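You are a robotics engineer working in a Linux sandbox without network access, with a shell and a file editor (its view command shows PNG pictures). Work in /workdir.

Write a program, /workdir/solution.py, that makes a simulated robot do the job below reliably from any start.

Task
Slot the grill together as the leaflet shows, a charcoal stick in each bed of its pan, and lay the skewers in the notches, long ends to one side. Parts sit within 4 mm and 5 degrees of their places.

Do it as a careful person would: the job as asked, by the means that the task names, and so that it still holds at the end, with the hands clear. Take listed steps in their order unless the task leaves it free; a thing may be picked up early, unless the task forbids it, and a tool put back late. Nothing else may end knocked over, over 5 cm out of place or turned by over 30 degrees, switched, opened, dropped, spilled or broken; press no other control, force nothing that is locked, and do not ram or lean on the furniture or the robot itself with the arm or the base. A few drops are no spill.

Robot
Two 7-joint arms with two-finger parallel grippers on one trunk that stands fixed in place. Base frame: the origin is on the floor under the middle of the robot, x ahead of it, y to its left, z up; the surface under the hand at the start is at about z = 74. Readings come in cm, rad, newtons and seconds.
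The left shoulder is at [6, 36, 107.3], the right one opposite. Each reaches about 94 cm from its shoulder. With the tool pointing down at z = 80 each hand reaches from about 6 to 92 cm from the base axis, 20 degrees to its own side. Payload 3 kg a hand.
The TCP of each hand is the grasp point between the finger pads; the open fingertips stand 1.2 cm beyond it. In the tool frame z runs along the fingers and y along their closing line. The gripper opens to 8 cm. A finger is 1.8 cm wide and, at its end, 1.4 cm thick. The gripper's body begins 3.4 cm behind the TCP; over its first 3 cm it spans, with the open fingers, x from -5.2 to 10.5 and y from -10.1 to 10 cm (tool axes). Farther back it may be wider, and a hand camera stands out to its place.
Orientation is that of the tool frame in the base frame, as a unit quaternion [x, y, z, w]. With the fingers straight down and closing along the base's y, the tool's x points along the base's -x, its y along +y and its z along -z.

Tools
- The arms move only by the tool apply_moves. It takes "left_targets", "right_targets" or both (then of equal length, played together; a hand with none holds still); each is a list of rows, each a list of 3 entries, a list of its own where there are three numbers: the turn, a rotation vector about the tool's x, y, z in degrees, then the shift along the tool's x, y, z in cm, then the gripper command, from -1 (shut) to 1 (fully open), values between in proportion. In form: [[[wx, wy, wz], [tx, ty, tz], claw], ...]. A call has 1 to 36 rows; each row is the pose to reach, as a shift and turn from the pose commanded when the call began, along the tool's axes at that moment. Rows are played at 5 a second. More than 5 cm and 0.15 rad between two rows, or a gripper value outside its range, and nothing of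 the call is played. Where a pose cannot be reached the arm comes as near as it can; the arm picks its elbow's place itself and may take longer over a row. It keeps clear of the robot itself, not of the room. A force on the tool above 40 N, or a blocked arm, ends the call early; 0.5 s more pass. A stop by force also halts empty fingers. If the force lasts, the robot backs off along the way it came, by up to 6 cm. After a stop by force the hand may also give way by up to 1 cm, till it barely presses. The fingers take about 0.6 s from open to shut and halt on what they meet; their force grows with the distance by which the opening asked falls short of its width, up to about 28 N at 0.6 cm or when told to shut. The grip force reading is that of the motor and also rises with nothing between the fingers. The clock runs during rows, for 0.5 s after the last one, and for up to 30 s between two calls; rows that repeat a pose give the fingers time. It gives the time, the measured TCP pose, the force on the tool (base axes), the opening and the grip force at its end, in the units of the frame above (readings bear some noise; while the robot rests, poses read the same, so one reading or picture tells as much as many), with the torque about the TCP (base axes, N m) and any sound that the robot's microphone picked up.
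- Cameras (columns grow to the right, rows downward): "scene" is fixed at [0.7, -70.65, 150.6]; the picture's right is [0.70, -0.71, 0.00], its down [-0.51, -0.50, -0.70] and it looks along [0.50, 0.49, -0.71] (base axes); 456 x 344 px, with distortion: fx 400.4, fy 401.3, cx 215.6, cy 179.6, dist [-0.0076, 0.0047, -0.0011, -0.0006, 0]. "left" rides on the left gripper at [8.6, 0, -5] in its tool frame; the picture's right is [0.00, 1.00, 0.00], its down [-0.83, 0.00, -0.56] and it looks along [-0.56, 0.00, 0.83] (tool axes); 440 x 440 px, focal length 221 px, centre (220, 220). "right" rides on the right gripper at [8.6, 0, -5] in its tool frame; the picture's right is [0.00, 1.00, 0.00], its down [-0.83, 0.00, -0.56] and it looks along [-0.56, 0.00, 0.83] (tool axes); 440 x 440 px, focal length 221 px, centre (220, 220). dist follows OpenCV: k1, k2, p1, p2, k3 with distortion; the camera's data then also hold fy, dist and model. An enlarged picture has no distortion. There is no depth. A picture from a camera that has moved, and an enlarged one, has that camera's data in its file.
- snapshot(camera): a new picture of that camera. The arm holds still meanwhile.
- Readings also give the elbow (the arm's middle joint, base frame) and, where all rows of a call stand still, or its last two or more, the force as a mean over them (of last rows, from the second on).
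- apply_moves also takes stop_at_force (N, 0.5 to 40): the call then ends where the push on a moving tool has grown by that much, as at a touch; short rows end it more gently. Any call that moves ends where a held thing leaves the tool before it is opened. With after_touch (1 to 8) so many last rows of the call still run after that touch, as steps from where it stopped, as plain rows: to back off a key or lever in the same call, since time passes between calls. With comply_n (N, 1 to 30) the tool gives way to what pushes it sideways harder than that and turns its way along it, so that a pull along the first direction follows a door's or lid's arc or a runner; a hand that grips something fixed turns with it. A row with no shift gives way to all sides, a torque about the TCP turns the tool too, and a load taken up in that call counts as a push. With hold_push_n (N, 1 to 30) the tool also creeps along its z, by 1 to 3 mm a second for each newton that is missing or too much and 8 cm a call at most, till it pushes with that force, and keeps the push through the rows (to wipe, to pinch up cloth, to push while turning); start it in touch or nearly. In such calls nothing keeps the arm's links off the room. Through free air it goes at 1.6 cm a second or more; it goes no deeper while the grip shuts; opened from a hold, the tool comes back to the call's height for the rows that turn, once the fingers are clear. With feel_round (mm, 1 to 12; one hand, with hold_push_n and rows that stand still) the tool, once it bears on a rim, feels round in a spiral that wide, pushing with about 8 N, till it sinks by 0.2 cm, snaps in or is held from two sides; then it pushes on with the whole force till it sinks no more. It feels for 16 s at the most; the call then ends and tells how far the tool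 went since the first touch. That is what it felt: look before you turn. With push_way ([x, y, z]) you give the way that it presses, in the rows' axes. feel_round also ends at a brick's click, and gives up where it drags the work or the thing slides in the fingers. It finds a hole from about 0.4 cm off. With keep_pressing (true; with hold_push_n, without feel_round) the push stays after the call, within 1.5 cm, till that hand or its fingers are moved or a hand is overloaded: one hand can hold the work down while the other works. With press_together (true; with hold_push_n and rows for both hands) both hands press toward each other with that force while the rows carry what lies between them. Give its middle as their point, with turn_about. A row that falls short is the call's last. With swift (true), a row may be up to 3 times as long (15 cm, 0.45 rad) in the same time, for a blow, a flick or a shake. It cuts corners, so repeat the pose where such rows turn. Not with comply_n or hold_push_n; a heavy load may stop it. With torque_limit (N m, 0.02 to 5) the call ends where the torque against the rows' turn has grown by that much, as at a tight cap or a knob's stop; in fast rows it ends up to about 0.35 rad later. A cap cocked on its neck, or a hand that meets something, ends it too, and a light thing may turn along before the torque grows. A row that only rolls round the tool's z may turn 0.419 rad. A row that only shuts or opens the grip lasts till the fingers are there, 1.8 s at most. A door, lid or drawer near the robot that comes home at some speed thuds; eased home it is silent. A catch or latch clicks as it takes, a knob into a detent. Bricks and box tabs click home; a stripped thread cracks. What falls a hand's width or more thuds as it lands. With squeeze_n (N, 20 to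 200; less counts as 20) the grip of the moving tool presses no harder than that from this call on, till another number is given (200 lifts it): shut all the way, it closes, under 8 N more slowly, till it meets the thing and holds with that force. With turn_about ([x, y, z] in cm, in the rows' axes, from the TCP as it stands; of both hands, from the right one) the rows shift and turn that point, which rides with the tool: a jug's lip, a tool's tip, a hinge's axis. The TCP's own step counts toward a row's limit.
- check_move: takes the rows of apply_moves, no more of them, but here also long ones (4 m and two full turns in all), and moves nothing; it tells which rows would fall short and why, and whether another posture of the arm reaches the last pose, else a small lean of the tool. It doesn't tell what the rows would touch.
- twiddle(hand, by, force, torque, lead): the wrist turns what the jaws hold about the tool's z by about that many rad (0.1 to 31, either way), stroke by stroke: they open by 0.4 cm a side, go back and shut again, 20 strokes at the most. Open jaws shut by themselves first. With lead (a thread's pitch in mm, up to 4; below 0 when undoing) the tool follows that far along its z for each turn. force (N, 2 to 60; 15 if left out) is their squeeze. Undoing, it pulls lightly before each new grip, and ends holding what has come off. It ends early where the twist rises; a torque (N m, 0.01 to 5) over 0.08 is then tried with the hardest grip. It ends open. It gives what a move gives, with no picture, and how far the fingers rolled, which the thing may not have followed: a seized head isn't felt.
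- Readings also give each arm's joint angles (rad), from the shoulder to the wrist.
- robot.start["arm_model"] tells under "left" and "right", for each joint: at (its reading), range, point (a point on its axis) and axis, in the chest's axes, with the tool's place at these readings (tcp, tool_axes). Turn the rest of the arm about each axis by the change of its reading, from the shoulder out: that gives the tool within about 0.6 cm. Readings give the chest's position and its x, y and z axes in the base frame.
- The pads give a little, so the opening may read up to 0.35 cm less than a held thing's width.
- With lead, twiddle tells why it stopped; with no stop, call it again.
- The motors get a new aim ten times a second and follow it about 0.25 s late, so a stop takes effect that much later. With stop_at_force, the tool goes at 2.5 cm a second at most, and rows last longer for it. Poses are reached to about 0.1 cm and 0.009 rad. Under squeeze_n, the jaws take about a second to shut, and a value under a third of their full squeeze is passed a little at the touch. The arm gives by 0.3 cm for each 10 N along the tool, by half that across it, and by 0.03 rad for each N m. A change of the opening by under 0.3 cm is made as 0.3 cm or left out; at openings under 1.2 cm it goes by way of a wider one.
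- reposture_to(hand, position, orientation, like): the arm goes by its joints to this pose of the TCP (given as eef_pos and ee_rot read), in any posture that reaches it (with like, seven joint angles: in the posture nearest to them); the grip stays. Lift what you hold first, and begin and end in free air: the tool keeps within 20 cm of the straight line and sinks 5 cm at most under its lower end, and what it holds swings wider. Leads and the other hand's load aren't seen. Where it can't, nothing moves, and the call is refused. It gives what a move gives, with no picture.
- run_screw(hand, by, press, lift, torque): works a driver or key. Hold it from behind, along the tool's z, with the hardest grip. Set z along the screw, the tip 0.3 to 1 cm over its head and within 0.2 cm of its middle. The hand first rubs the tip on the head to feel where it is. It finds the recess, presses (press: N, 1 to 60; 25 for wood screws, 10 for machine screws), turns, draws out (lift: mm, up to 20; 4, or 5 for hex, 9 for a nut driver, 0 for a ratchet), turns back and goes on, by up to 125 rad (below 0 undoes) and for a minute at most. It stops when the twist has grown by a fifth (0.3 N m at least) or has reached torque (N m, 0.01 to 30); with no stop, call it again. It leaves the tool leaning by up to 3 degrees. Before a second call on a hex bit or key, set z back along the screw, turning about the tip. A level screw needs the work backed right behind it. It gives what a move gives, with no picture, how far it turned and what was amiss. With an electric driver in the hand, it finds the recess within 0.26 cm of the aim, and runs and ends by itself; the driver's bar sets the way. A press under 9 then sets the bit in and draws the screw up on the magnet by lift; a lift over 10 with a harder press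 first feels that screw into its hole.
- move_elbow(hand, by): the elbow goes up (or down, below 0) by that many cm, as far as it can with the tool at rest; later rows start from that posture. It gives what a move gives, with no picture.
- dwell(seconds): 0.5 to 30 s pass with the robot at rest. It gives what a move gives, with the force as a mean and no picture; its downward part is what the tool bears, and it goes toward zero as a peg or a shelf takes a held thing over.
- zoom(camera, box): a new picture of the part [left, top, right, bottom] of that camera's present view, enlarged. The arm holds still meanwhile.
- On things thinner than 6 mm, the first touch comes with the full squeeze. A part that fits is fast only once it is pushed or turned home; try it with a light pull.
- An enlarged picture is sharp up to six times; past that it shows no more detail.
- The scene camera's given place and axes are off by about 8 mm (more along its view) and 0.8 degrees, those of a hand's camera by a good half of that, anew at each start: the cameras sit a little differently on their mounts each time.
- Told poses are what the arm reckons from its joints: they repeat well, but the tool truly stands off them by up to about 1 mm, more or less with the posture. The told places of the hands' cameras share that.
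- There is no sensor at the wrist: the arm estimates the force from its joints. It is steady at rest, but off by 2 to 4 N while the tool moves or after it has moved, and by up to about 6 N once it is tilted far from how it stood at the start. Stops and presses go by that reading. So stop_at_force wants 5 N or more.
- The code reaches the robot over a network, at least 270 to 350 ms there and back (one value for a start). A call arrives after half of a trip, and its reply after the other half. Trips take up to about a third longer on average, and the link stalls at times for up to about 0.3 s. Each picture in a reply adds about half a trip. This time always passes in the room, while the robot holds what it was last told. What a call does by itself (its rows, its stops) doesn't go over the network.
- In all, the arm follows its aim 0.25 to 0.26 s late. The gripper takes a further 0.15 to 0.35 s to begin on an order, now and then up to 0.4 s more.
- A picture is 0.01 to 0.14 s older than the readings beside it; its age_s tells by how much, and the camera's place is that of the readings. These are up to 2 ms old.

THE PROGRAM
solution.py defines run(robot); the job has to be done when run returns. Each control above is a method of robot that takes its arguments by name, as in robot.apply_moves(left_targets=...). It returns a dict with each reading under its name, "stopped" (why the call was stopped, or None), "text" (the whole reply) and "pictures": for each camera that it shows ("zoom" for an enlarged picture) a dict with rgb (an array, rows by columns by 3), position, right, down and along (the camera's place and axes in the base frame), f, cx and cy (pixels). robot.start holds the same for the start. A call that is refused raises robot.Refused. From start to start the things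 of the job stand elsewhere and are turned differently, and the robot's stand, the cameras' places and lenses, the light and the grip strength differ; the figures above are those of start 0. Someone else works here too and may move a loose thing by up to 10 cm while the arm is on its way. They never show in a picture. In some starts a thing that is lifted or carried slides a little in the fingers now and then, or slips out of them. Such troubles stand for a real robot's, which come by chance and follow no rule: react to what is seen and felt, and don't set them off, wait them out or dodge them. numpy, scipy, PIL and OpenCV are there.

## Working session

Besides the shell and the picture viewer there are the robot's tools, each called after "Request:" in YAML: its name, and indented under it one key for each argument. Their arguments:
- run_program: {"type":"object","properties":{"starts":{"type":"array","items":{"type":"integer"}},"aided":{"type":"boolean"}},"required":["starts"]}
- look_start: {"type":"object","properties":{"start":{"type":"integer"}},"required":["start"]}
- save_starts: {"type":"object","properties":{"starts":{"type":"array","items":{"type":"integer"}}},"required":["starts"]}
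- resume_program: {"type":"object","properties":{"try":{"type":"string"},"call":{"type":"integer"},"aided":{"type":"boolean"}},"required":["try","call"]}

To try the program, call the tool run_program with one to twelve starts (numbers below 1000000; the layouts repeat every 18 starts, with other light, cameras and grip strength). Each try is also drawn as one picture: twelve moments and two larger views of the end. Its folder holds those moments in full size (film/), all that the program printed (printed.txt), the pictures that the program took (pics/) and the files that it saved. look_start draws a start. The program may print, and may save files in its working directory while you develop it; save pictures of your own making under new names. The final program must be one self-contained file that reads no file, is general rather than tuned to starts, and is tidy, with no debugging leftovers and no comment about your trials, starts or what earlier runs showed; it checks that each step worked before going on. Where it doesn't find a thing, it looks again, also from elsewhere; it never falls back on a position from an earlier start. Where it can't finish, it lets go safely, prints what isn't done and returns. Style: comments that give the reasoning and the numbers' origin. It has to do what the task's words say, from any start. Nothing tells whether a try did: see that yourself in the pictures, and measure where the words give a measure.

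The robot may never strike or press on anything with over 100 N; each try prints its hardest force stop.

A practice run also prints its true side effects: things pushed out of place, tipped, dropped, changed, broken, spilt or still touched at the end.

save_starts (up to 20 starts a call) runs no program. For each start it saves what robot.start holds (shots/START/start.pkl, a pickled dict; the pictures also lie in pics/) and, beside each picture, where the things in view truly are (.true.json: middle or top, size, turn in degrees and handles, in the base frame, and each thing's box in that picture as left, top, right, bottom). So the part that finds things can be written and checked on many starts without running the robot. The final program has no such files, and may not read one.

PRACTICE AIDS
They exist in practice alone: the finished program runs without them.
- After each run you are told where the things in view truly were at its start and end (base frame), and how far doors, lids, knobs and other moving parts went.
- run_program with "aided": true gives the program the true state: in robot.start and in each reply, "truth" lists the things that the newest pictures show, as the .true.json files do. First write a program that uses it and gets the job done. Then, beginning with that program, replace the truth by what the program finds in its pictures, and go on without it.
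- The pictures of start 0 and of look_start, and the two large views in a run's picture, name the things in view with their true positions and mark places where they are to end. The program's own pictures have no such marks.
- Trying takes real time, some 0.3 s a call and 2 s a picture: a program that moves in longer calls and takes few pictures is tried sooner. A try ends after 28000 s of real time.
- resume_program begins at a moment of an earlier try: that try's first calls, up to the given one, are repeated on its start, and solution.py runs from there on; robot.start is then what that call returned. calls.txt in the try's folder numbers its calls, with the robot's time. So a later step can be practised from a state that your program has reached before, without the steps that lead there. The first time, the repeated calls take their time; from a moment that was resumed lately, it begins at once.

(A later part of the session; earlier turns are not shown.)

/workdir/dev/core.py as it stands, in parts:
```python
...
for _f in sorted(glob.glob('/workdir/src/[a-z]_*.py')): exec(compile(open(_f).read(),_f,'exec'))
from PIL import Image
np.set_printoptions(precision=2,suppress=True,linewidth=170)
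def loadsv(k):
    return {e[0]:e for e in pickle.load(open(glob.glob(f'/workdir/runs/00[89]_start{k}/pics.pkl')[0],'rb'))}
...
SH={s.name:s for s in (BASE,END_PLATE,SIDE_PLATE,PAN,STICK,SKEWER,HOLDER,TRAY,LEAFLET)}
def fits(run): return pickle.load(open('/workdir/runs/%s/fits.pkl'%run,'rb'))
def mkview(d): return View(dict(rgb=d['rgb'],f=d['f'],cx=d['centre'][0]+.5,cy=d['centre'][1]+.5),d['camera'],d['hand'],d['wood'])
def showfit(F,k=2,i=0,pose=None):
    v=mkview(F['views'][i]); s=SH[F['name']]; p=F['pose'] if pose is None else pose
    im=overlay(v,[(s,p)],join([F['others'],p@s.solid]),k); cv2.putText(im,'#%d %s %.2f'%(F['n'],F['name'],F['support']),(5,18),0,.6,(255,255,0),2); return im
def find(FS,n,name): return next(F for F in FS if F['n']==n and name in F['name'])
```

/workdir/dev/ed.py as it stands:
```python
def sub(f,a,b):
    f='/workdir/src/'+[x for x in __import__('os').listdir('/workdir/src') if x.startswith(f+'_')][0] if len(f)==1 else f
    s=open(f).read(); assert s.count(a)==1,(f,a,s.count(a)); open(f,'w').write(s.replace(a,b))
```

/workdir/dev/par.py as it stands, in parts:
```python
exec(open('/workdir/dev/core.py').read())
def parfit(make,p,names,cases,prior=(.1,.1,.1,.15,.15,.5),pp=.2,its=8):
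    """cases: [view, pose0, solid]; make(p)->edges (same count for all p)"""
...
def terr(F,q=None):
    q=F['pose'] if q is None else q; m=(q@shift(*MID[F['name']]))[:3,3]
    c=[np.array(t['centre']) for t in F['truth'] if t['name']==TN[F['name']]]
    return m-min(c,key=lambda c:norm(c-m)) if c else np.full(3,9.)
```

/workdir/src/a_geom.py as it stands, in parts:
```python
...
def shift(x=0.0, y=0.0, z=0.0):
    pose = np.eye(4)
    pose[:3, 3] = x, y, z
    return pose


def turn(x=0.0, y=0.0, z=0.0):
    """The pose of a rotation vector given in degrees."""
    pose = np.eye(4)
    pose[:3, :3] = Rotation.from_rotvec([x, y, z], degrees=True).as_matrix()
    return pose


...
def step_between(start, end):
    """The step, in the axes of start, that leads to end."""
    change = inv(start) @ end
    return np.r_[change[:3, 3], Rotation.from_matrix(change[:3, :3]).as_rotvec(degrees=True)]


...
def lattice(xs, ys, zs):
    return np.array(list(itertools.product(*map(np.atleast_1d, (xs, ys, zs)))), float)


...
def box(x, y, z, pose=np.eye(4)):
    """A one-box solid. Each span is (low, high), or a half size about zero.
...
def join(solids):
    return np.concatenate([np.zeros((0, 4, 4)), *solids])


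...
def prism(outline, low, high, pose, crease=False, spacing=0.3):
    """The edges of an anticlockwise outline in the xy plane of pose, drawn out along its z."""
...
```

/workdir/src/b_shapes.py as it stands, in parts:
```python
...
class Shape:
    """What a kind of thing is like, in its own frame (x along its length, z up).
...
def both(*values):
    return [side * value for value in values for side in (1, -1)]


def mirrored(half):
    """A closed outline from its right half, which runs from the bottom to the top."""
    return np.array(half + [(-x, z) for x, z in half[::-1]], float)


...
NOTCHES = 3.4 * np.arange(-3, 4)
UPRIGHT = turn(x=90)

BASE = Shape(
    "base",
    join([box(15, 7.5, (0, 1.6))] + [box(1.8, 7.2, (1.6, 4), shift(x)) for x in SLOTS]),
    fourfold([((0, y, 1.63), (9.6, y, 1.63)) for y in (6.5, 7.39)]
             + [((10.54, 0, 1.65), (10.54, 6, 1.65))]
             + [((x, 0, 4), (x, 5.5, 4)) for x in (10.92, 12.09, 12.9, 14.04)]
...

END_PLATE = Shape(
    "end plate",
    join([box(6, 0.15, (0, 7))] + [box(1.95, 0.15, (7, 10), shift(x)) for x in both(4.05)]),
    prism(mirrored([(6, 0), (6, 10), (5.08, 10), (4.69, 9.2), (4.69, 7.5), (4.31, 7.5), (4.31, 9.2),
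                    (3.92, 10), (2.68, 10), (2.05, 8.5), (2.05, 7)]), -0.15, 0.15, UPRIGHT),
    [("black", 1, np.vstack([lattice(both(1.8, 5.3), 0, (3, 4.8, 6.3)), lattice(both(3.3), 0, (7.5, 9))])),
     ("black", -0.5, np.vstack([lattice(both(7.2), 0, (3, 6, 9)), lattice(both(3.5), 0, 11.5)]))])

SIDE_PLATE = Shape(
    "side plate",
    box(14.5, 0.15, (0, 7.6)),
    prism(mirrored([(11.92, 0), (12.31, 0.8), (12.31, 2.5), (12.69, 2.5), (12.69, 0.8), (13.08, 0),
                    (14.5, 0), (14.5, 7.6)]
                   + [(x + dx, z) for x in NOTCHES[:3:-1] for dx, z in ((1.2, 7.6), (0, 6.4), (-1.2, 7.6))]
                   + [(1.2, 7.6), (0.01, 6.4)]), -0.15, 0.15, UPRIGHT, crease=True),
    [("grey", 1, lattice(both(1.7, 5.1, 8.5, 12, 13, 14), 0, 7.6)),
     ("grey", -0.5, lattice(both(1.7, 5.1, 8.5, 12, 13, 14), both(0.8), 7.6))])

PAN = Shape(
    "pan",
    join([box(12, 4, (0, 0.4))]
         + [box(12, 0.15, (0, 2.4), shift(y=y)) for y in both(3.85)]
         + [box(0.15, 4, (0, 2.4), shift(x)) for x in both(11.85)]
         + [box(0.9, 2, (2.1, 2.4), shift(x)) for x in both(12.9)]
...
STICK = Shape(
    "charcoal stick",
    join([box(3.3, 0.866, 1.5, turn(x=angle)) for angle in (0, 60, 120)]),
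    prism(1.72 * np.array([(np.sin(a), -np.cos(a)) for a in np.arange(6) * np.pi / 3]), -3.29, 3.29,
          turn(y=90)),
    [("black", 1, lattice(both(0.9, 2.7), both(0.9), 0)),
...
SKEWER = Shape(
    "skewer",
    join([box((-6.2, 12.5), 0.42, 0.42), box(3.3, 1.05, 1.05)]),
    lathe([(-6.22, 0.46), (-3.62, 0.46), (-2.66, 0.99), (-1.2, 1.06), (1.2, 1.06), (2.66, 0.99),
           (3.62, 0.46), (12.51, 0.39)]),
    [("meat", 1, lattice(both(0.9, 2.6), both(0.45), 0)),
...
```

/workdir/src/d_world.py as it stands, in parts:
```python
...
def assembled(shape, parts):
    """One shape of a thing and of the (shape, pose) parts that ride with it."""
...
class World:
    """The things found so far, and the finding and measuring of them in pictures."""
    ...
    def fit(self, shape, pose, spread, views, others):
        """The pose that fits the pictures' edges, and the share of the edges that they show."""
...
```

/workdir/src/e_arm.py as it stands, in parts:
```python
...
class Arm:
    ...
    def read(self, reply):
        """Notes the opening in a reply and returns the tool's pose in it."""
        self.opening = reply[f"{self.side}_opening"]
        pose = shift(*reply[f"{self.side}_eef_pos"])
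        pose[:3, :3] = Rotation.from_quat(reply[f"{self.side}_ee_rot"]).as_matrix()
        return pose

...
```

View /workdir/pics/a.png

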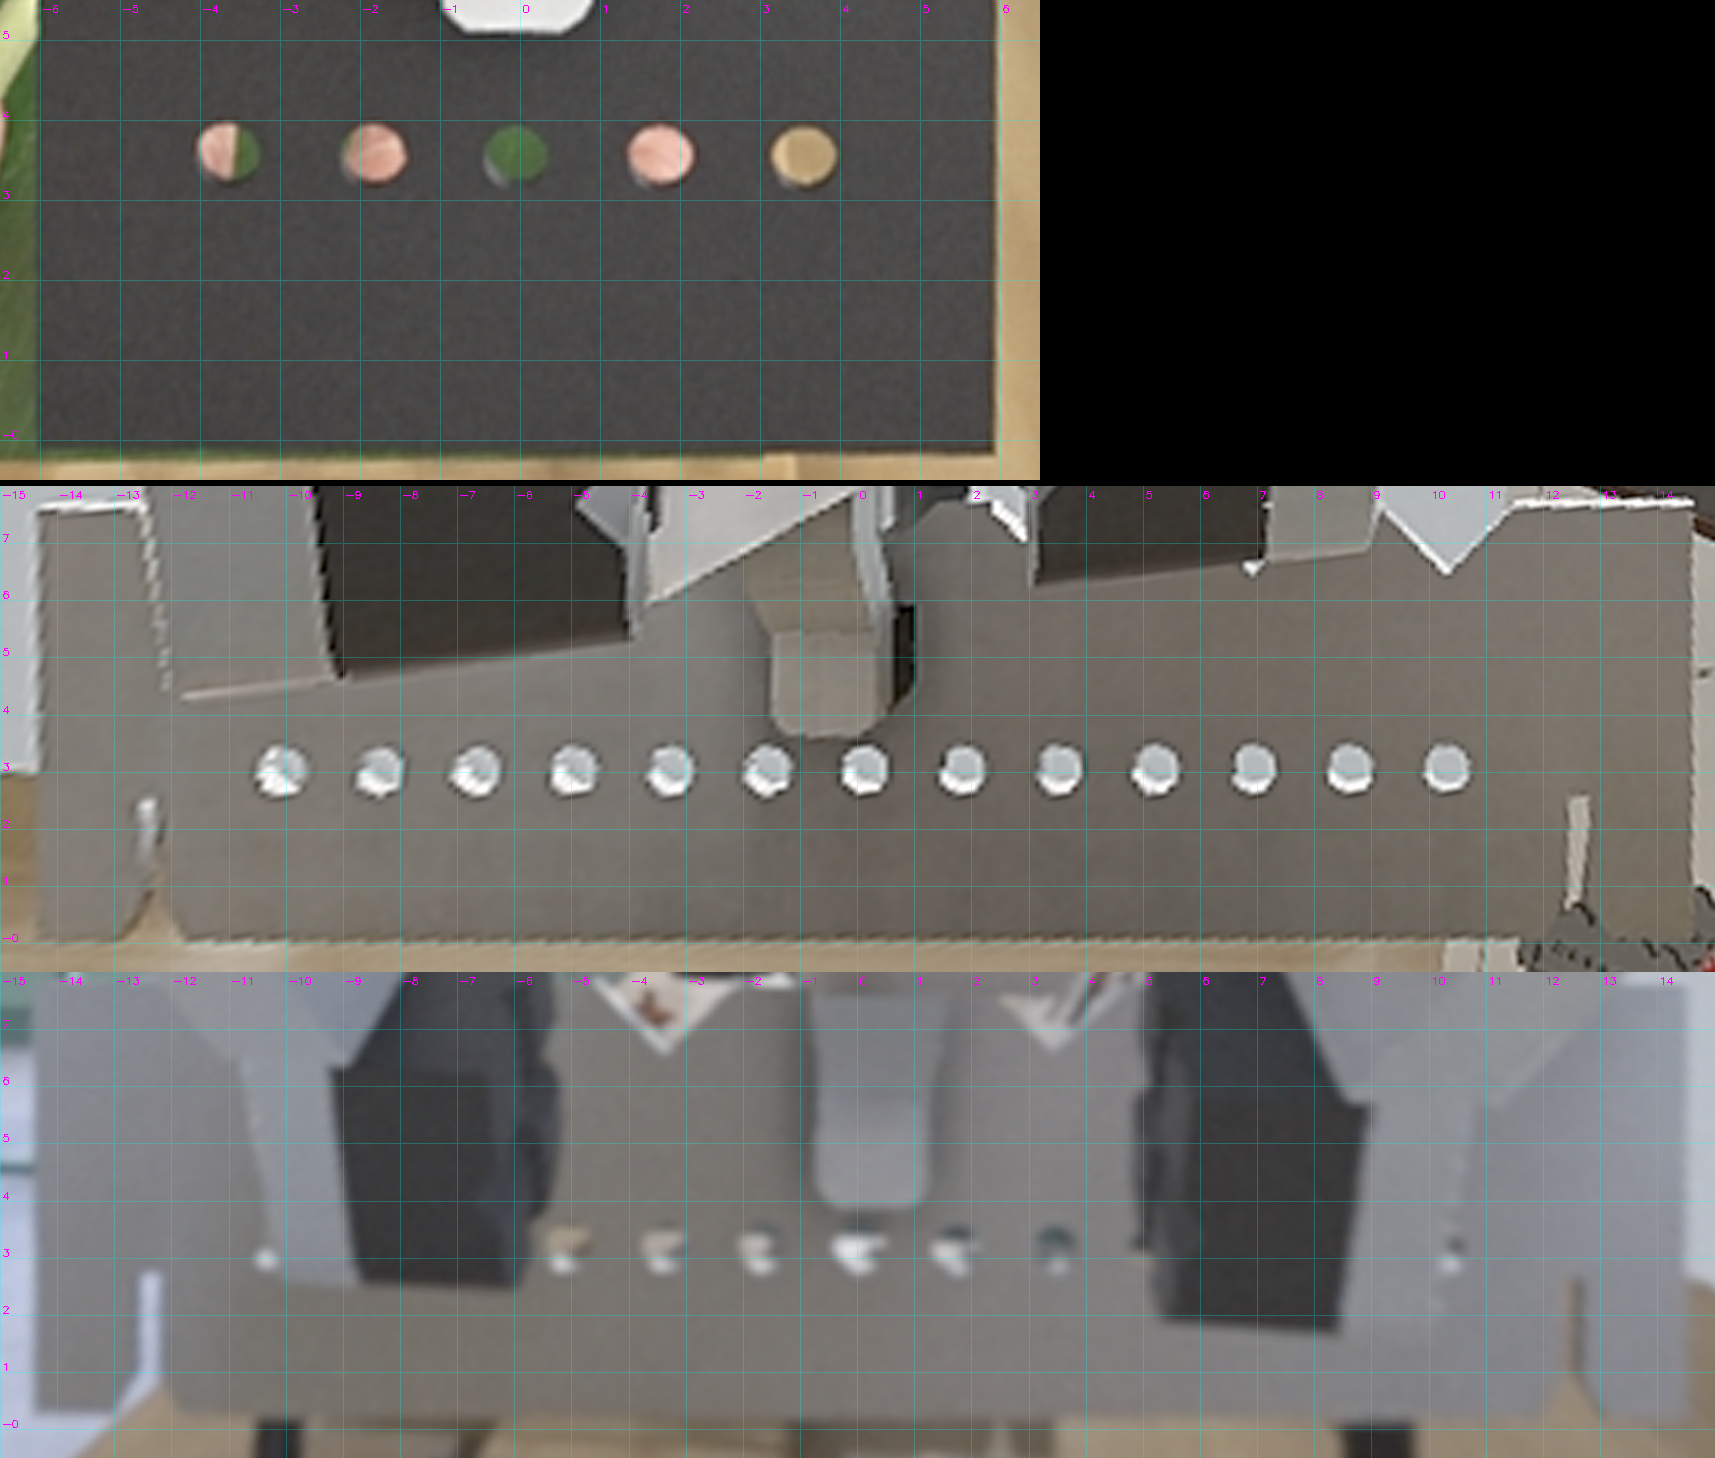

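```bash
cd /workdir; cat > /tmp/e5.py <<'EOF'
exec(open('/workdir/dev/ed.py').read())
s=open('/workdir/src/b_shapes.py').read()
i=s.index('END_PLATE = Shape('); j=s.index('PAN = Shape(')
s=s[:i]+'''END_PLATE = Shape(
    "end plate",
    join([box(6, 0.15, (0, 7))] + [box(1.95, 0.15, (7, 10), shift(x)) for x in both(4.05)]),
    plate([(6, 0), (6, 10), (5.08, 10), (4.69, 9.2), (4.69, 7.5), (4.31, 7.5), (4.31, 9.2),
           (3.92, 10), (2.68, 10), (2.05, 8.5), (2.05, 7)],
          [(1.8 * k, 3.6) for k in range(-2, 3)], crease=False),
    [("black", 1, np.vstack([lattice(both(1.8, 5.3), 0, (2.5, 4.8, 6.3)),
                             lattice(both(3.3), 0, (7.5, 9))])),
     ("black", -0.5, np.vstack([lattice(both(7.2), 0, (3, 6, 9)), lattice(both(3.5), 0, 11.5)]))])

SIDE_PLATE = Shape(
    "side plate",
    box(14.5, 0.15, (0, 7.6)),
    plate([(11.92, 0), (12.31, 0.8), (12.31, 2.5), (12.69, 2.5), (12.69, 0.8), (13.08, 0),
           (14.5, 0), (14.5, 7.6)]
          + [(x + dx, z) for x in NOTCHES[:3:-1] for dx, z in ((1.2, 7.6), (0, 6.4), (-1.2, 7.6))]
          + [(1.2, 7.6), (0.01, 6.4)],
          [(1.7 * k, 3) for k in range(-6, 7)], crease=True),
    [("grey", 1, lattice(both(1.7, 5.1, 8.5, 12, 13, 14), 0, 7.6)),
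     ("grey", -0.5, lattice(both(1.7, 5.1, 8.5, 12, 13, 14), both(0.8), 7.6))])

'''+s[j:]
open('/workdir/src/b_shapes.py','w').write(s)
sub('b','''def mirrored(half):
    """A closed outline from its right half, which runs from the bottom to the top."""
    return np.array(half + [(-x, z) for x, z in half[::-1]], float)
''','''def plate(half, vents, crease):
    """The edges of an upright plate, from the right half of its outline (bottom to top) and the
    middles of its 8 mm vent holes."""
    hole = 0.42 * np.array([(np.sin(a), np.cos(a)) for a in (np.arange(8) + 0.5) * np.pi / 4])
    outlines = [np.array(half + [(-x, z) for x, z in half[::-1]])] + [hole + vent for vent in vents]
    return np.vstack([prism(outline, -0.15, 0.15, turn(x=90), crease) for outline in outlines])
''')
sub('b','''UPRIGHT = turn(x=90)
''','')
sub('/workdir/dev/core.py',"from PIL import Image\n","from PIL import Image\nUPRIGHT=turn(x=90)\n")
sub('/workdir/dev/core.py',"join([F['others'],p@s.solid])","join([F['others'],p@s.core])")
EOF
python /tmp/e5.py; cat > /tmp/v.py <<'EOF'
exec(open('/workdir/dev/par.py').read())
for name,S,nh,p0,cr in (('end plate',END_PLATE,2,[1.8,3.6,.42],False),('side plate',SIDE_PLATE,6,[1.7,3,.42],True)):
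    n=len(prism(.42*np.array([(np.sin(a), np.cos(a)) for a in (np.arange(8) + 0.5) * np.pi / 4]),-.15,.15,UPRIGHT,cr))*(2*nh+1)
    def make(p):
        hole=p[2]*np.array([(np.sin(a), np.cos(a)) for a in (np.arange(8) + 0.5) * np.pi / 4])
        return np.vstack([S.edges[:-n]]+[prism(hole+(p[0]*k,p[1]),-.15,.15,UPRIGHT,cr) for k in range(-nh,nh+1)])
    for run in ('016_start1','016_start17','012_start12','016_start3'):
        cases=[]
        for F in fits(run):
            if F['name']==name and len(F['views'])==1 and (abs(F['spread'][0]-.5)<1e-6 or abs(F['spread'][1]-.1)<1e-6):
                v=mkview(F['views'][0]); q,s=World().fit(S,F['pose'],[.2,.1,.2,.5,.5,.5],[v],F['others'])
                cases.append([v,q,lambda q,F=F:join([F['others'],q@S.solid])])
        if cases: parfit(make,p0,'pitch z r',cases)
EOF
python /tmp/v.py
```

```text
{'pitch': 1.8, 'z': 3.73, 'r': 0.42} inl 0.91
{'pitch': 1.81, 'z': 3.7, 'r': 0.45} inl 0.88
{'pitch': 1.8, 'z': 3.71, 'r': 0.42} inl 0.91
{'pitch': 1.8, 'z': 3.68, 'r': 0.43} inl 0.89
{'pitch': 1.7, 'z': 2.98, 'r': 0.4} inl 0.88
{'pitch': 1.7, 'z': 2.96, 'r': 0.41} inl 0.88
{'pitch': 1.7, 'z': 2.99, 'r': 0.38} inl 0.87
```

```bash
cd /workdir; python - <<'EOF'
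exec(open('/workdir/dev/ed.py').read())
sub('b','(1.8 * k, 3.6)','(1.8 * k, 3.7)')
EOF
cat > /tmp/v.py <<'EOF'
exec(open('/workdir/dev/par.py').read())
res={}
for run in sys.argv[1:]:
  for F in fits(run):
    if F['name']=='base' and len(F['views'])==1 and abs(F['spread'][0]-.4)<1e-6:
        B=next(p for n,p in F['things'] if n=='base'); R=[]
        for n,p in F['things']:
            loc=inv(B)@p
            if n not in('base','leaflet','plate holder','skewer board') and abs(loc[0,3])<15 and abs(loc[1,3])<7 and 1<loc[2,3]<14.2 and not (n=='pan' and loc[2,3]>7) and not (n=='charcoal stick' and loc[2,3]>9) and not (n=='end plate' and loc[2,3]>2.2) and not (n=='side plate' and loc[2,3]>7.2): R.append((SH[n],loc))
        names=[s for s,_ in R]
        if PAN not in names: continue
        stage='skewer' if names.count(SIDE_PLATE)==2 else 'side' if names.count(STICK)==4 else 'stick'
        v=mkview(F['views'][0]); full=assembled(BASE,R)
        for tag,drop in (('all',()),('-stick',(STICK,)),('plates',(STICK,PAN,SKEWER)),('plates+k',(STICK,PAN))):
            S=assembled(BASE,[r for r in R if r[0] not in drop]); S.core=full.core
            q,s=World().fit(S,F['guess'],[.4,.4,.05,.03,.03,1.3],[v],F['others'])
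            res.setdefault((stage,tag),[]).append((s,norm(terr(F,q)[:2])))
for k,v in sorted(res.items()):
    v=np.array(v); print(k,len(v),'sup mean %.2f min %.2f'%(v[:,0].mean(),v[:,0].min()),'err mean %.2f max %.2f'%(v[:,1].mean(),v[:,1].max()))
EOF
(python /tmp/v.py 016_start1 016_start3 016_start6 > /tmp/A.txt & python /tmp/v.py 016_start17 012_start12 > /tmp/B.txt; wait); cat /tmp/A.txt; echo; cat /tmp/B.txt
```

```text
('side', '-stick') 2 sup mean 0.85 min 0.83 err mean 0.09 max 0.12
('side', 'all') 2 sup mean 0.84 min 0.83 err mean 0.08 max 0.10
('side', 'plates') 2 sup mean 0.86 min 0.80 err mean 0.09 max 0.09
('side', 'plates+k') 2 sup mean 0.86 min 0.80 err mean 0.09 max 0.09
('skewer', '-stick') 11 sup mean 0.65 min 0.55 err mean 0.11 max 0.16
('skewer', 'all') 11 sup mean 0.63 min 0.54 err mean 0.09 max 0.15
('skewer', 'plates') 11 sup mean 0.79 min 0.71 err mean 0.06 max 0.09
('skewer', 'plates+k') 11 sup mean 0.65 min 0.53 err mean 0.12 max 0.17
('stick', '-stick') 10 sup mean 0.80 min 0.74 err mean 0.14 max 0.33
('stick', 'all') 10 sup mean 0.78 min 0.69 err mean 0.13 max 0.32
('stick', 'plates') 10 sup mean 0.72 min 0.47 err mean 0.11 max 0.28
('stick', 'plates+k') 10 sup mean 0.72 min 0.47 err mean 0.11 max 0.28

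('side', '-stick') 4 sup mean 0.81 min 0.72 err mean 0.10 max 0.15
('side', 'all') 4 sup mean 0.77 min 0.70 err mean 0.10 max 0.17
('side', 'plates') 4 sup mean 0.90 min 0.85 err mean 0.12 max 0.20
('side', 'plates+k') 4 sup mean 0.90 min 0.85 err mean 0.12 max 0.20
('skewer', '-stick') 15 sup mean 0.69 min 0.53 err mean 0.07 max 0.11
('skewer', 'all') 15 sup mean 0.66 min 0.55 err mean 0.08 max 0.17
('skewer', 'plates') 15 sup mean 0.78 min 0.69 err mean 0.06 max 0.09
('skewer', 'plates+k') 15 sup mean 0.73 min 0.55 err mean 0.07 max 0.13
('stick', '-stick') 8 sup mean 0.81 min 0.70 err mean 0.12 max 0.15
('stick', 'all') 8 sup mean 0.77 min 0.61 err mean 0.12 max 0.15
('stick', 'plates') 8 sup mean 0.78 min 0.64 err mean 0.09 max 0.12
('stick', 'plates+k') 8 sup mean 0.78 min 0.64 err mean 0.09 max 0.12
```

```bash
cd /workdir; cat > /tmp/v.py <<'EOF'
exec(open('/workdir/dev/par.py').read())
for run in sys.argv[1:]:
  FS=fits(run)
  for a,F in enumerate(FS):
    if F['name']=='pan' and len(F['views'])==1 and abs(F['spread'][0]-.3)<1e-6:
        G=[G for G in FS[:a] if G['n']==F['n'] and G['name']=='base']
        if G: G=G[0]; R=G['pose'][:3,:3]; print(run[4:],F['n'],'base',terr(G)@R,'%.2f'%G['support'],'pan',terr(F)@R,'%.2f'%F['support'], 'eye',(inv(G['pose'])@F['views'][0]['camera'][:,3])[:3].round(0))
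EOF
python /tmp/v.py 016_start1 016_start3 016_start6 016_start17 012_start12
```

```text
start1 122 base [ 0.    0.04 -0.06] 0.79 pan [-0.02 -0.   -0.12] 0.87 eye [ 8. -8. 18.]
start1 140 base [ 0.06  0.03 -0.04] 0.84 pan [ 0.05 -0.02 -0.1 ] 0.91 eye [ 3. -8. 18.]
start1 158 base [-0.    0.13 -0.03] 0.84 pan [-0.03  0.06 -0.08] 0.86 eye [-3.  8. 18.]
start1 176 base [-0.04  0.1  -0.06] 0.83 pan [-0.06  0.04 -0.08] 0.90 eye [-8.  8. 18.]
start3 122 base [ 0.01  0.05 -0.05] 0.81 pan [ 0.07 -0.04 -0.12] 0.90 eye [-9. -9. 18.]
start3 143 base [-0.02  0.1   0.01] 0.76 pan [ 0.04  0.02 -0.04] 0.85 eye [-3.  9. 18.]
start3 163 base [ 0.02  0.03 -0.06] 0.82 pan [ 0.07 -0.03 -0.09] 0.92 eye [ 3.  9. 18.]
start6 199 base [0.21 0.02 0.14] 0.80 pan [ 0.07  0.07 -0.02] 0.93 eye [ 8. -9. 17.]
start6 220 base [0.32 0.06 0.16] 0.70 pan [0.1  0.02 0.  ] 0.84 eye [ 2.  7. 18.]
start6 256 base [0.27 0.01 0.1 ] 0.72 pan [ 0.07 -0.02 -0.03] 0.93 eye [-3. -9. 17.]
start17 159 base [-0.13  0.07  0.01] 0.73 pan [-0.07  0.04 -0.13] 0.83 eye [-3. -9. 19.]
start17 176 base [-0.13  0.05  0.01] 0.73 pan [-0.08  0.04 -0.12] 0.79 eye [ 8. -9. 19.]
start17 195 base [-0.12 -0.03  0.1 ] 0.67 pan [-0.1  -0.08 -0.02] 0.88 eye [ 2. 10. 18.]
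start17 228 base [-0.13 -0.02  0.06] 0.64 pan [-0.08 -0.02  0.03] 0.90 eye [-9.  8. 17.]
start12 103 base [ 0.04 -0.08 -0.02] 0.91 pan [ 0.03 -0.1  -0.11] 0.91 eye [-8. -9. 18.]
start12 122 base [ 0.05 -0.09 -0.03] 0.85 pan [ 0.03 -0.11 -0.11] 0.91 eye [-3.  9. 18.]
start12 140 base [ 0.06 -0.12 -0.05] 0.83 pan [ 0.04 -0.13 -0.11] 0.94 eye [ 2.  9. 18.]
start12 173 base [ 0.05 -0.1  -0.07] 0.89 pan [ 0.04 -0.12 -0.1 ] 0.92 eye [ 9. -9. 18.]
```

```bash
cd /workdir; cat > /tmp/v.py <<'EOF'
exec(open('/workdir/dev/par.py').read())
for run in sys.argv[1:]:
  out={}
  for F in fits(run):
    if len(F['views'])>=8 and F['guess'][2,3]>75.55 and F['name'] in ('charcoal stick','pan','end plate') and F['truth']:
        out.setdefault(F['name'],[]).append('%s%.2f/%.1f'%('w' if F['spread'][0]>.5 else '',F['support'],norm(step_between(F['guess'],F['pose'])[:3])))
  for k,v in out.items(): print(run,k,' '.join(v[:24]))
EOF
python /tmp/v.py 016_start3 016_start6
```

```text
016_start3 pan 0.77/0.1 w0.76/0.1 0.77/0.1 w0.78/0.2 0.76/0.1 w0.76/0.1 0.77/0.1 w0.77/0.1
016_start3 charcoal stick 0.81/0.1 0.81/0.1 0.79/0.1 0.80/0.1 0.79/0.1 0.83/0.1 0.79/0.1 0.80/0.1 0.86/0.1 0.79/0.1 0.82/0.2 0.87/0.1
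016_start6 charcoal stick 0.87/0.1 0.81/0.2 0.86/0.1 0.87/0.2 0.82/0.2 0.81/0.1 0.88/0.2 0.82/0.2 0.82/0.1 0.86/0.1 0.79/0.2 0.83/0.1
016_start6 pan 0.78/0.1 w0.78/0.2 0.77/0.2 w0.76/0.2 0.74/0.1 w0.76/0.1 0.77/0.1 w0.77/0.1
```

```bash
cd /workdir && wc -l src/*.py && cat src/a_geom.py src/b_shapes.py
```

```text
  183 src/a_geom.py
  165 src/b_shapes.py
  267 src/c_view.py
  213 src/d_world.py
  175 src/e_arm.py
  294 src/f_plan.py
  285 src/g_job.py
 1582 total
"""Builds the skewer grill of the leaflet: end plates, pan, charcoal, side plates, skewers.

Lengths are in cm and poses are 4x4 matrices in the base frame. The parts' sizes were measured
in calibrated close-ups of the hand cameras; the robot's figures come from its description.
"""
import itertools
from collections import namedtuple

import cv2
import numpy as np
from numpy.linalg import inv, norm
from scipy.ndimage import gaussian_filter1d, grey_dilation
from scipy.spatial.transform import Rotation

TABLE = 74.0
UP = np.array([0.0, 0.0, 1.0])
# The tool with its fingers straight down; its camera then looks ahead along x.
DOWN = np.diag([-1.0, 1, -1, 1])


class Trouble(Exception):
    """A step did not work out."""


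# ---------------------------------------------------------------- geometry

def shift(x=0.0, y=0.0, z=0.0):
    pose = np.eye(4)
    pose[:3, 3] = x, y, z
    return pose


def turn(x=0.0, y=0.0, z=0.0):
    """The pose of a rotation vector given in degrees."""
    pose = np.eye(4)
    pose[:3, :3] = Rotation.from_rotvec([x, y, z], degrees=True).as_matrix()
    return pose


def steps_to_poses(steps):
    """Poses of steps (x, y, z, then a rotation vector in degrees), one or many."""
    steps = np.asarray(steps, float)
    poses = np.zeros(steps.shape[:-1] + (4, 4))
    poses[..., :3, :3] = Rotation.from_rotvec(steps[..., 3:], degrees=True).as_matrix()
    poses[..., :3, 3] = steps[..., :3]
    poses[..., 3, 3] = 1
    return poses


def spin(degrees):
    """Turns about z, one or many."""
    return steps_to_poses(np.multiply.outer(degrees, np.eye(6)[5]))


def step_between(start, end):
    """The step, in the axes of start, that leads to end."""
    change = inv(start) @ end
    return np.r_[change[:3, 3], Rotation.from_matrix(change[:3, :3]).as_rotvec(degrees=True)]


def close(first, second, distance, angle):
    step = step_between(first, second)
    return norm(step[:3]) <= distance and norm(step[3:]) <= angle


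def carry(pose, points):
    """Points of a frame (or of many frames), as the outer frame has them."""
    return points @ np.swapaxes(pose[..., :3, :3], -1, -2) + pose[..., None, :3, 3]


def unit(vectors):
    return vectors / np.maximum(norm(vectors, axis=-1, keepdims=True), 1e-9)


def dot(first, second):
    return (first * second).sum(-1)


def heading(vectors):
    return np.degrees(np.arctan2(vectors[..., 1], vectors[..., 0]))


def lattice(xs, ys, zs):
    return np.array(list(itertools.product(*map(np.atleast_1d, (xs, ys, zs)))), float)


CUBE = lattice((-1, 1), (-1, 1), (-1, 1))


def box(x, y, z, pose=np.eye(4)):
    """A one-box solid. Each span is (low, high), or a half size about zero.

    A solid is an array of boxes, each the matrix that maps the cube of +-1 onto it, so that
    pose @ solid moves it.
    """
    spans = np.array([span if np.ndim(span) else (-span, span) for span in (x, y, z)], float)
    return (pose @ shift(*spans.mean(1)) @ np.diag([*np.ptp(spans, axis=1) / 2, 1]))[None]


def frames(origins, along, across):
    """Poses with their x along and their y across, which are square to each other."""
    x, y = unit(along), unit(across)
    poses = np.tile(np.eye(4), (len(origins), 1, 1))
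    poses[:, :3] = np.stack([x, y, np.cross(x, y), origins], -1)
    return poses


def join(solids):
    return np.concatenate([np.zeros((0, 4, 4)), *solids])


def stack(poses):
    return np.reshape(list(poses), (-1, 4, 4))


def swept(poses, solid):
    """The solid at all of these poses."""
    return join(poses[:, None] @ solid)


def clearance(first, second):
    """The gap between two solids by separating axes: never more than the true one."""
    apart = first[:, None, :3, 3] - second[None, :, :3, 3]
    radius = [norm(solid[:, :3, :3], axis=(1, 2)) for solid in (first, second)]
    i, j = np.nonzero(norm(apart, axis=2) < radius[0][:, None] + radius[1] + 5)
    if not len(i):
        return 5.0
    a, b = first[i, :3, :3].swapaxes(1, 2), second[j, :3, :3].swapaxes(1, 2)
    sides = np.concatenate([a, b], 1)
    axes = unit(np.concatenate([sides, np.cross(a[:, :, None], b[:, None]).reshape(-1, 9, 3)], 1))
    gaps = abs(axes @ apart[i, j, :, None])[..., 0] - abs(axes @ sides.swapaxes(1, 2)).sum(2)
    return min(5.0, np.where(norm(axes, axis=2) > 0.5, gaps, -np.inf).max(1).min())


def hidden(points, eye, solid):
    """Which points have a box of the solid between them and the eye."""
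    if not len(points):
        return np.zeros(0, bool)
    # Only boxes near the cone from the eye round the points can hide any.
    middle, offsets = points.mean(0), solid[:, :3, 3] - eye
    ahead = np.clip(offsets @ (middle - eye) / np.sum((middle - eye) ** 2), 0, 1)[:, None]
    beside = norm(offsets - ahead * (middle - eye), axis=1) - norm(solid[:, :3, :3], axis=(1, 2))
    solid = solid[beside < ahead[:, 0] * norm(points - middle, axis=1).max() + 2]
    into = inv(solid)
    start = carry(into, points)
    way = carry(into, eye[None]) - start
    way[abs(way) < 1e-9] = 1e-9
    # The boxes are shrunk by 0.6 mm, so that they do not hide their own edges.
    size = np.maximum(1 - 0.06 / norm(solid[:, :3, :3], axis=1), 0.2)[:, None]
    low, high = (-size - start) / way, (size - start) / way
    enter, leave = np.minimum(low, high).max(2), np.maximum(low, high).min(2)
    return (np.maximum(enter, 0) < np.minimum(leave, 1)).any(0)


def edge(start, end, faces=(UP, UP), crease=True, spacing=0.3):
    """Samples of an edge: point, direction, the normals of its two faces, and whether it shows
    when both of these face the camera (on black things only the outline does)."""
    start, end = np.array(start, float), np.array(end, float)
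    count = max(1, round(norm(end - start) / spacing))
    points = start + ((np.arange(count) + 0.5) / count)[:, None] * (end - start)
    rest = np.r_[unit(end - start), faces[0], faces[1], crease]
    return np.hstack([points, np.tile(rest, (count, 1))])


def carry_edges(pose, edges):
    moved = edges.copy()
    moved[:, :12] = (edges[:, :12].reshape(-1, 4, 3) @ pose[:3, :3].T).reshape(-1, 12)
    moved[:, :3] += pose[:3, 3]
    return moved


def prism(outline, low, high, pose, crease=False, spacing=0.3):
    """The edges of an anticlockwise outline in the xy plane of pose, drawn out along its z."""
    corners = np.c_[outline, np.zeros(len(outline))]
    following = np.roll(corners, -1, 0)
    normals = unit(np.cross(following - corners, UP))
    edges = []
    for k, (a, b) in enumerate(zip(corners, following)):
        edges += [edge(a + z * UP, b + z * UP, (normals[k], side * UP), crease, spacing)
                  for z, side in ((low, -1), (high, 1))]
        if np.cross(normals[k - 1], normals[k])[2] > 0:
            edges.append(edge(a + low * UP, a + high * UP, normals[[k - 1, k]], crease, spacing))
    return carry_edges(pose, np.vstack(edges))


# ---------------------------------------------------------------- shapes

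class Shape:
    """What a kind of thing is like, in its own frame (x along its length, z up).

    solid serves for collisions and for what it hides, edges for fitting, and patches for finding
    it: (colour, weight, points), the colour being expected there or, under a weight below zero,
    not expected. The first patch has the colour by which the thing is looked for. A round thing
    has a core, inside its surface, for what it hides of itself.
    """

    def __init__(self, name, solid, edges=np.zeros((0, 13)), patches=(), core=None):
        self.name, self.solid, self.edges, self.patches = name, solid, edges, patches
        self.core = solid if core is None else core
        self.corners = carry(solid, CUBE).reshape(-1, 3)
        self.rest = -self.corners[:, 2].min()


def both(*values):
    return [side * value for value in values for side in (1, -1)]


def plate(half, vents, crease):
    """The edges of an upright plate, from the right half of its outline (bottom to top) and the
    middles of its 8 mm vent holes."""
    hole = 0.42 * np.array([(np.sin(a), np.cos(a)) for a in (np.arange(8) + 0.5) * np.pi / 4])
    outlines = [np.array(half + [(-x, z) for x, z in half[::-1]])] + [hole + vent for vent in vents]
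    return np.vstack([prism(outline, -0.15, 0.15, turn(x=90), crease) for outline in outlines])


def fourfold(lines):
    """Level edges seen from above, each with its mirror images in x and y."""
    return np.vstack([edge(*(np.array(line) * [x, y, 1])) for line in lines
                      for x in (1, -1) for y in (1, -1)])


def lathe(profile, sides=16):
    """The edges of a body turned about x, from its profile of (x, radius)."""
    def round_x(x, radius, k):
        angle = 2 * np.pi * k / sides
        return np.array([x, radius * np.cos(angle), radius * np.sin(angle)])

    slopes = [(r0 - r1, x1 - x0) for (x0, r0), (x1, r1) in itertools.pairwise(profile)]
    normals = unit(np.array([(-1, 0), *slopes, (1, 0)]))
    edges = []
    for k, (n, point) in itertools.product(range(sides), enumerate(profile)):
        edges.append(edge(round_x(*point, k), round_x(*point, k + 1),
                          [round_x(*normal, k + 0.5) for normal in normals[n:n + 2]], False))
        if n:
            edges.append(edge(round_x(*profile[n - 1], k), round_x(*point, k),
                              [round_x(*normals[n], k + half) for half in both(0.5)], False))
    return np.vstack(edges)


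SLOTS = both(12.5)
SLITS = both(4.5)
BEDS = both(2.8, 8.4)
NOTCHES = 3.4 * np.arange(-3, 4)

BASE = Shape(
    "base",
    join([box(15, 7.5, (0, 1.6))] + [box(1.8, 7.2, (1.6, 4), shift(x)) for x in SLOTS]),
    fourfold([((0, y, 1.63), (9.6, y, 1.63)) for y in (6.5, 7.39)]
             + [((10.54, 0, 1.65), (10.54, 6, 1.65))]
             + [((x, 0, 4), (x, 5.5, 4)) for x in (10.92, 12.09, 12.9, 14.04)]
             + [((11.2, y, 4), (13.8, y, 4)) for y in (6.32, 7.04)]
             + [((x, 5.87, 4), (x + 0.7, 5.87, 4)) for x in (11.1, 13.1)]),
    [("brown", 1, lattice(both(11.5, 13.5), np.arange(-6, 7, 2), 4)),
     ("grey", 1, lattice(np.arange(-8, 9, 4), (-5.5, 0, 5.5), 1.6))])

END_PLATE = Shape(
    "end plate",
    join([box(6, 0.15, (0, 7))] + [box(1.95, 0.15, (7, 10), shift(x)) for x in both(4.05)]),
    plate([(6, 0), (6, 10), (5.08, 10), (4.69, 9.2), (4.69, 7.5), (4.31, 7.5), (4.31, 9.2),
           (3.92, 10), (2.68, 10), (2.05, 8.5), (2.05, 7)],
          [(1.8 * k, 3.7) for k in range(-2, 3)], crease=False),
    [("black", 1, np.vstack([lattice(both(1.8, 5.3), 0, (2.5, 4.8, 6.3)),
                             lattice(both(3.3), 0, (7.5, 9))])),
     ("black", -0.5, np.vstack([lattice(both(7.2), 0, (3, 6, 9)), lattice(both(3.5), 0, 11.5)]))])

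SIDE_PLATE = Shape(
    "side plate",
    box(14.5, 0.15, (0, 7.6)),
    plate([(11.92, 0), (12.31, 0.8), (12.31, 2.5), (12.69, 2.5), (12.69, 0.8), (13.08, 0),
           (14.5, 0), (14.5, 7.6)]
          + [(x + dx, z) for x in NOTCHES[:3:-1] for dx, z in ((1.2, 7.6), (0, 6.4), (-1.2, 7.6))]
          + [(1.2, 7.6), (0.01, 6.4)],
          [(1.7 * k, 3) for k in range(-6, 7)], crease=True),
    [("grey", 1, lattice(both(1.7, 5.1, 8.5, 12, 13, 14), 0, 7.6)),
     ("grey", -0.5, lattice(both(1.7, 5.1, 8.5, 12, 13, 14), both(0.8), 7.6))])

PAN = Shape(
    "pan",
    join([box(12, 4, (0, 0.4))]
         + [box(12, 0.15, (0, 2.4), shift(y=y)) for y in both(3.85)]
         + [box(0.15, 4, (0, 2.4), shift(x)) for x in both(11.85)]
         + [box(0.9, 2, (2.1, 2.4), shift(x)) for x in both(12.9)]
         + [box(1.1, 3.6, (0.4, 1.1), shift(x)) for x in (0, *both(5.6, 10.9))]),
    fourfold([((x, 0, 1.11), (x, 3.4, 1.11)) for x in (1.11, 4.49, 6.7, 10.09)]
             + [((x, 3.62, 1.11), (x + length, 3.62, 1.11)) for x, length in ((0, 1), (4.6, 2), (10.2, 1))]
             + [((0, y, 2.39), (11.4, y, 2.39)) for y in (3.84, 3.99)]
             + [((11.8, 0, 2.39), (11.8, 3.4, 2.39)), ((12, 2.2, 2.39), (12, 3.4, 2.39)),
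                ((13.79, 0, 2.41), (13.79, 2, 2.41)), ((12.2, 2, 2.41), (13.8, 2, 2.41))]),
    [("grey", 1, np.vstack([lattice(both(0.3, 5.6, 10.8), (-3, 0, 3), 1.2),
                            lattice(both(13), both(1.2), 2.4)])),
     ("grey", -0.7, np.vstack([lattice(both(3, 9), both(5.6), 1.2), lattice(both(15), both(1), 2.4)]))])

# A charcoal stick is a hexagonal prism that lies on a flat; its frame is at its middle.
STICK = Shape(
    "charcoal stick",
    join([box(3.3, 0.866, 1.5, turn(x=angle)) for angle in (0, 60, 120)]),
    prism(1.72 * np.array([(np.sin(a), -np.cos(a)) for a in np.arange(6) * np.pi / 3]), -3.29, 3.29,
          turn(y=90)),
    [("black", 1, lattice(both(0.9, 2.7), both(0.9), 0)),
     ("black", -0.7, np.vstack([lattice(both(0.9, 2.7), both(3), 0),
                                lattice(both(4.8), both(0.8), 0)]))])

# A skewer's frame is at the middle of the meat, with x toward the long end.
SKEWER = Shape(
    "skewer",
    join([box((-6.2, 12.5), 0.42, 0.42), box(3.3, 1.05, 1.05)]),
    lathe([(-6.22, 0.46), (-3.62, 0.46), (-2.66, 0.99), (-1.2, 1.06), (1.2, 1.06), (2.66, 0.99),
           (3.62, 0.46), (12.51, 0.39)]),
    [("meat", 1, lattice(both(0.9, 2.6), both(0.45), 0)),
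     ("stalk", 1, lattice([-5.6, -4.4, *np.linspace(4.4, 11.9, 6)], 0, 0)),
     ("meat", -0.3, lattice(both(1.3), both(1.8), 0))],
    core=box(3, 0.68, 0.68))

HOLDER = Shape("plate holder", join([box(7, 8.2, (0, 0.8)), box(5.1, 8.2, (0, 2.5))]))
# The plates stand 4 cm apart on the holder's floor, the end plates side by side.
HOLDER_PLACES = [(shape, shift(0, y, 0.8)) for shape, y in
                 ((END_PLATE, -6), (END_PLATE, -2), (SIDE_PLATE, 2), (SIDE_PLATE, 6))]

TRAY = Shape(
    "skewer board",
    box(15.5, 10.4, (0, 1)),
    fourfold([((0, 10, 1), (15, 10, 1)), ((15.1, 0, 1), (15.1, 10, 1))]),
    [("green", 1, np.vstack([lattice(both(2.1, 6.4, 10.7), both(3, 9.2), 1), lattice(both(14.4), both(3, 9.2), 1)])),
     ("green", -1, np.vstack([lattice(both(4, 12), both(11), 1), lattice(both(16.2), both(3, 8), 1)]))])

# The leaflet is an A3 tent card that leans back by 25 degrees; its frame is at its front foot.
LEAFLET_FACE = turn(x=-25)
LEAFLET = Shape(
    "leaflet",
    join([box(21.2, (0, 0.3), (0, 30), LEAFLET_FACE), box(21.2, (0, 19), (0, 0.2)),
          box(21.2, (8, 19), (0, 17))]),
    carry_edges(LEAFLET_FACE, np.vstack(
        [edge(a, b, [(0, -1, 0)] * 2, spacing=0.6) for a, b in
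         (((-21, 0, 0.1), (21, 0, 0.1)), ((21, 0, 0), (21, 0, 29)), ((-21, 0, 0), (-21, 0, 29)))])),
    [("white", 1, carry(LEAFLET_FACE, np.vstack([lattice(np.linspace(-20, 20, 9), 0, 1.2),
                                                 lattice(both(20.2, 10.3), 0, (6, 11))]))),
     ("wood", 0.7, lattice(np.linspace(-20, 20, 9), -1.2, 0)),
     ("wood", 0.7, lattice(both(22.5, 25), (1, 3, 5), 0))])


def hand_solid(opening):
    """The gripper in its tool frame: fingertips, shafts, palm, and the two boxes on its sides."""
    half = opening / 2
    fingers = [box(1.1, np.sort(side * (half + np.array(y))), z) for side in (1, -1)
               for y, z in (((0, 1.32), (-0.65, 1.2)), ((0.6, 1.9), (-1.45, -0.65)),
                            ((1.1, 2.4), (-3.4, -1.45)))]
    return join(fingers + [box(1.8, 10.1, (-4.4, -3.35)), box(2.7, 10.2, (-10, -4.4)),
                           box((-5.3, 0), 4.5, (-10, -4.6)), box((0, 10.6), 2.5, (-9.5, -4.2))])
```

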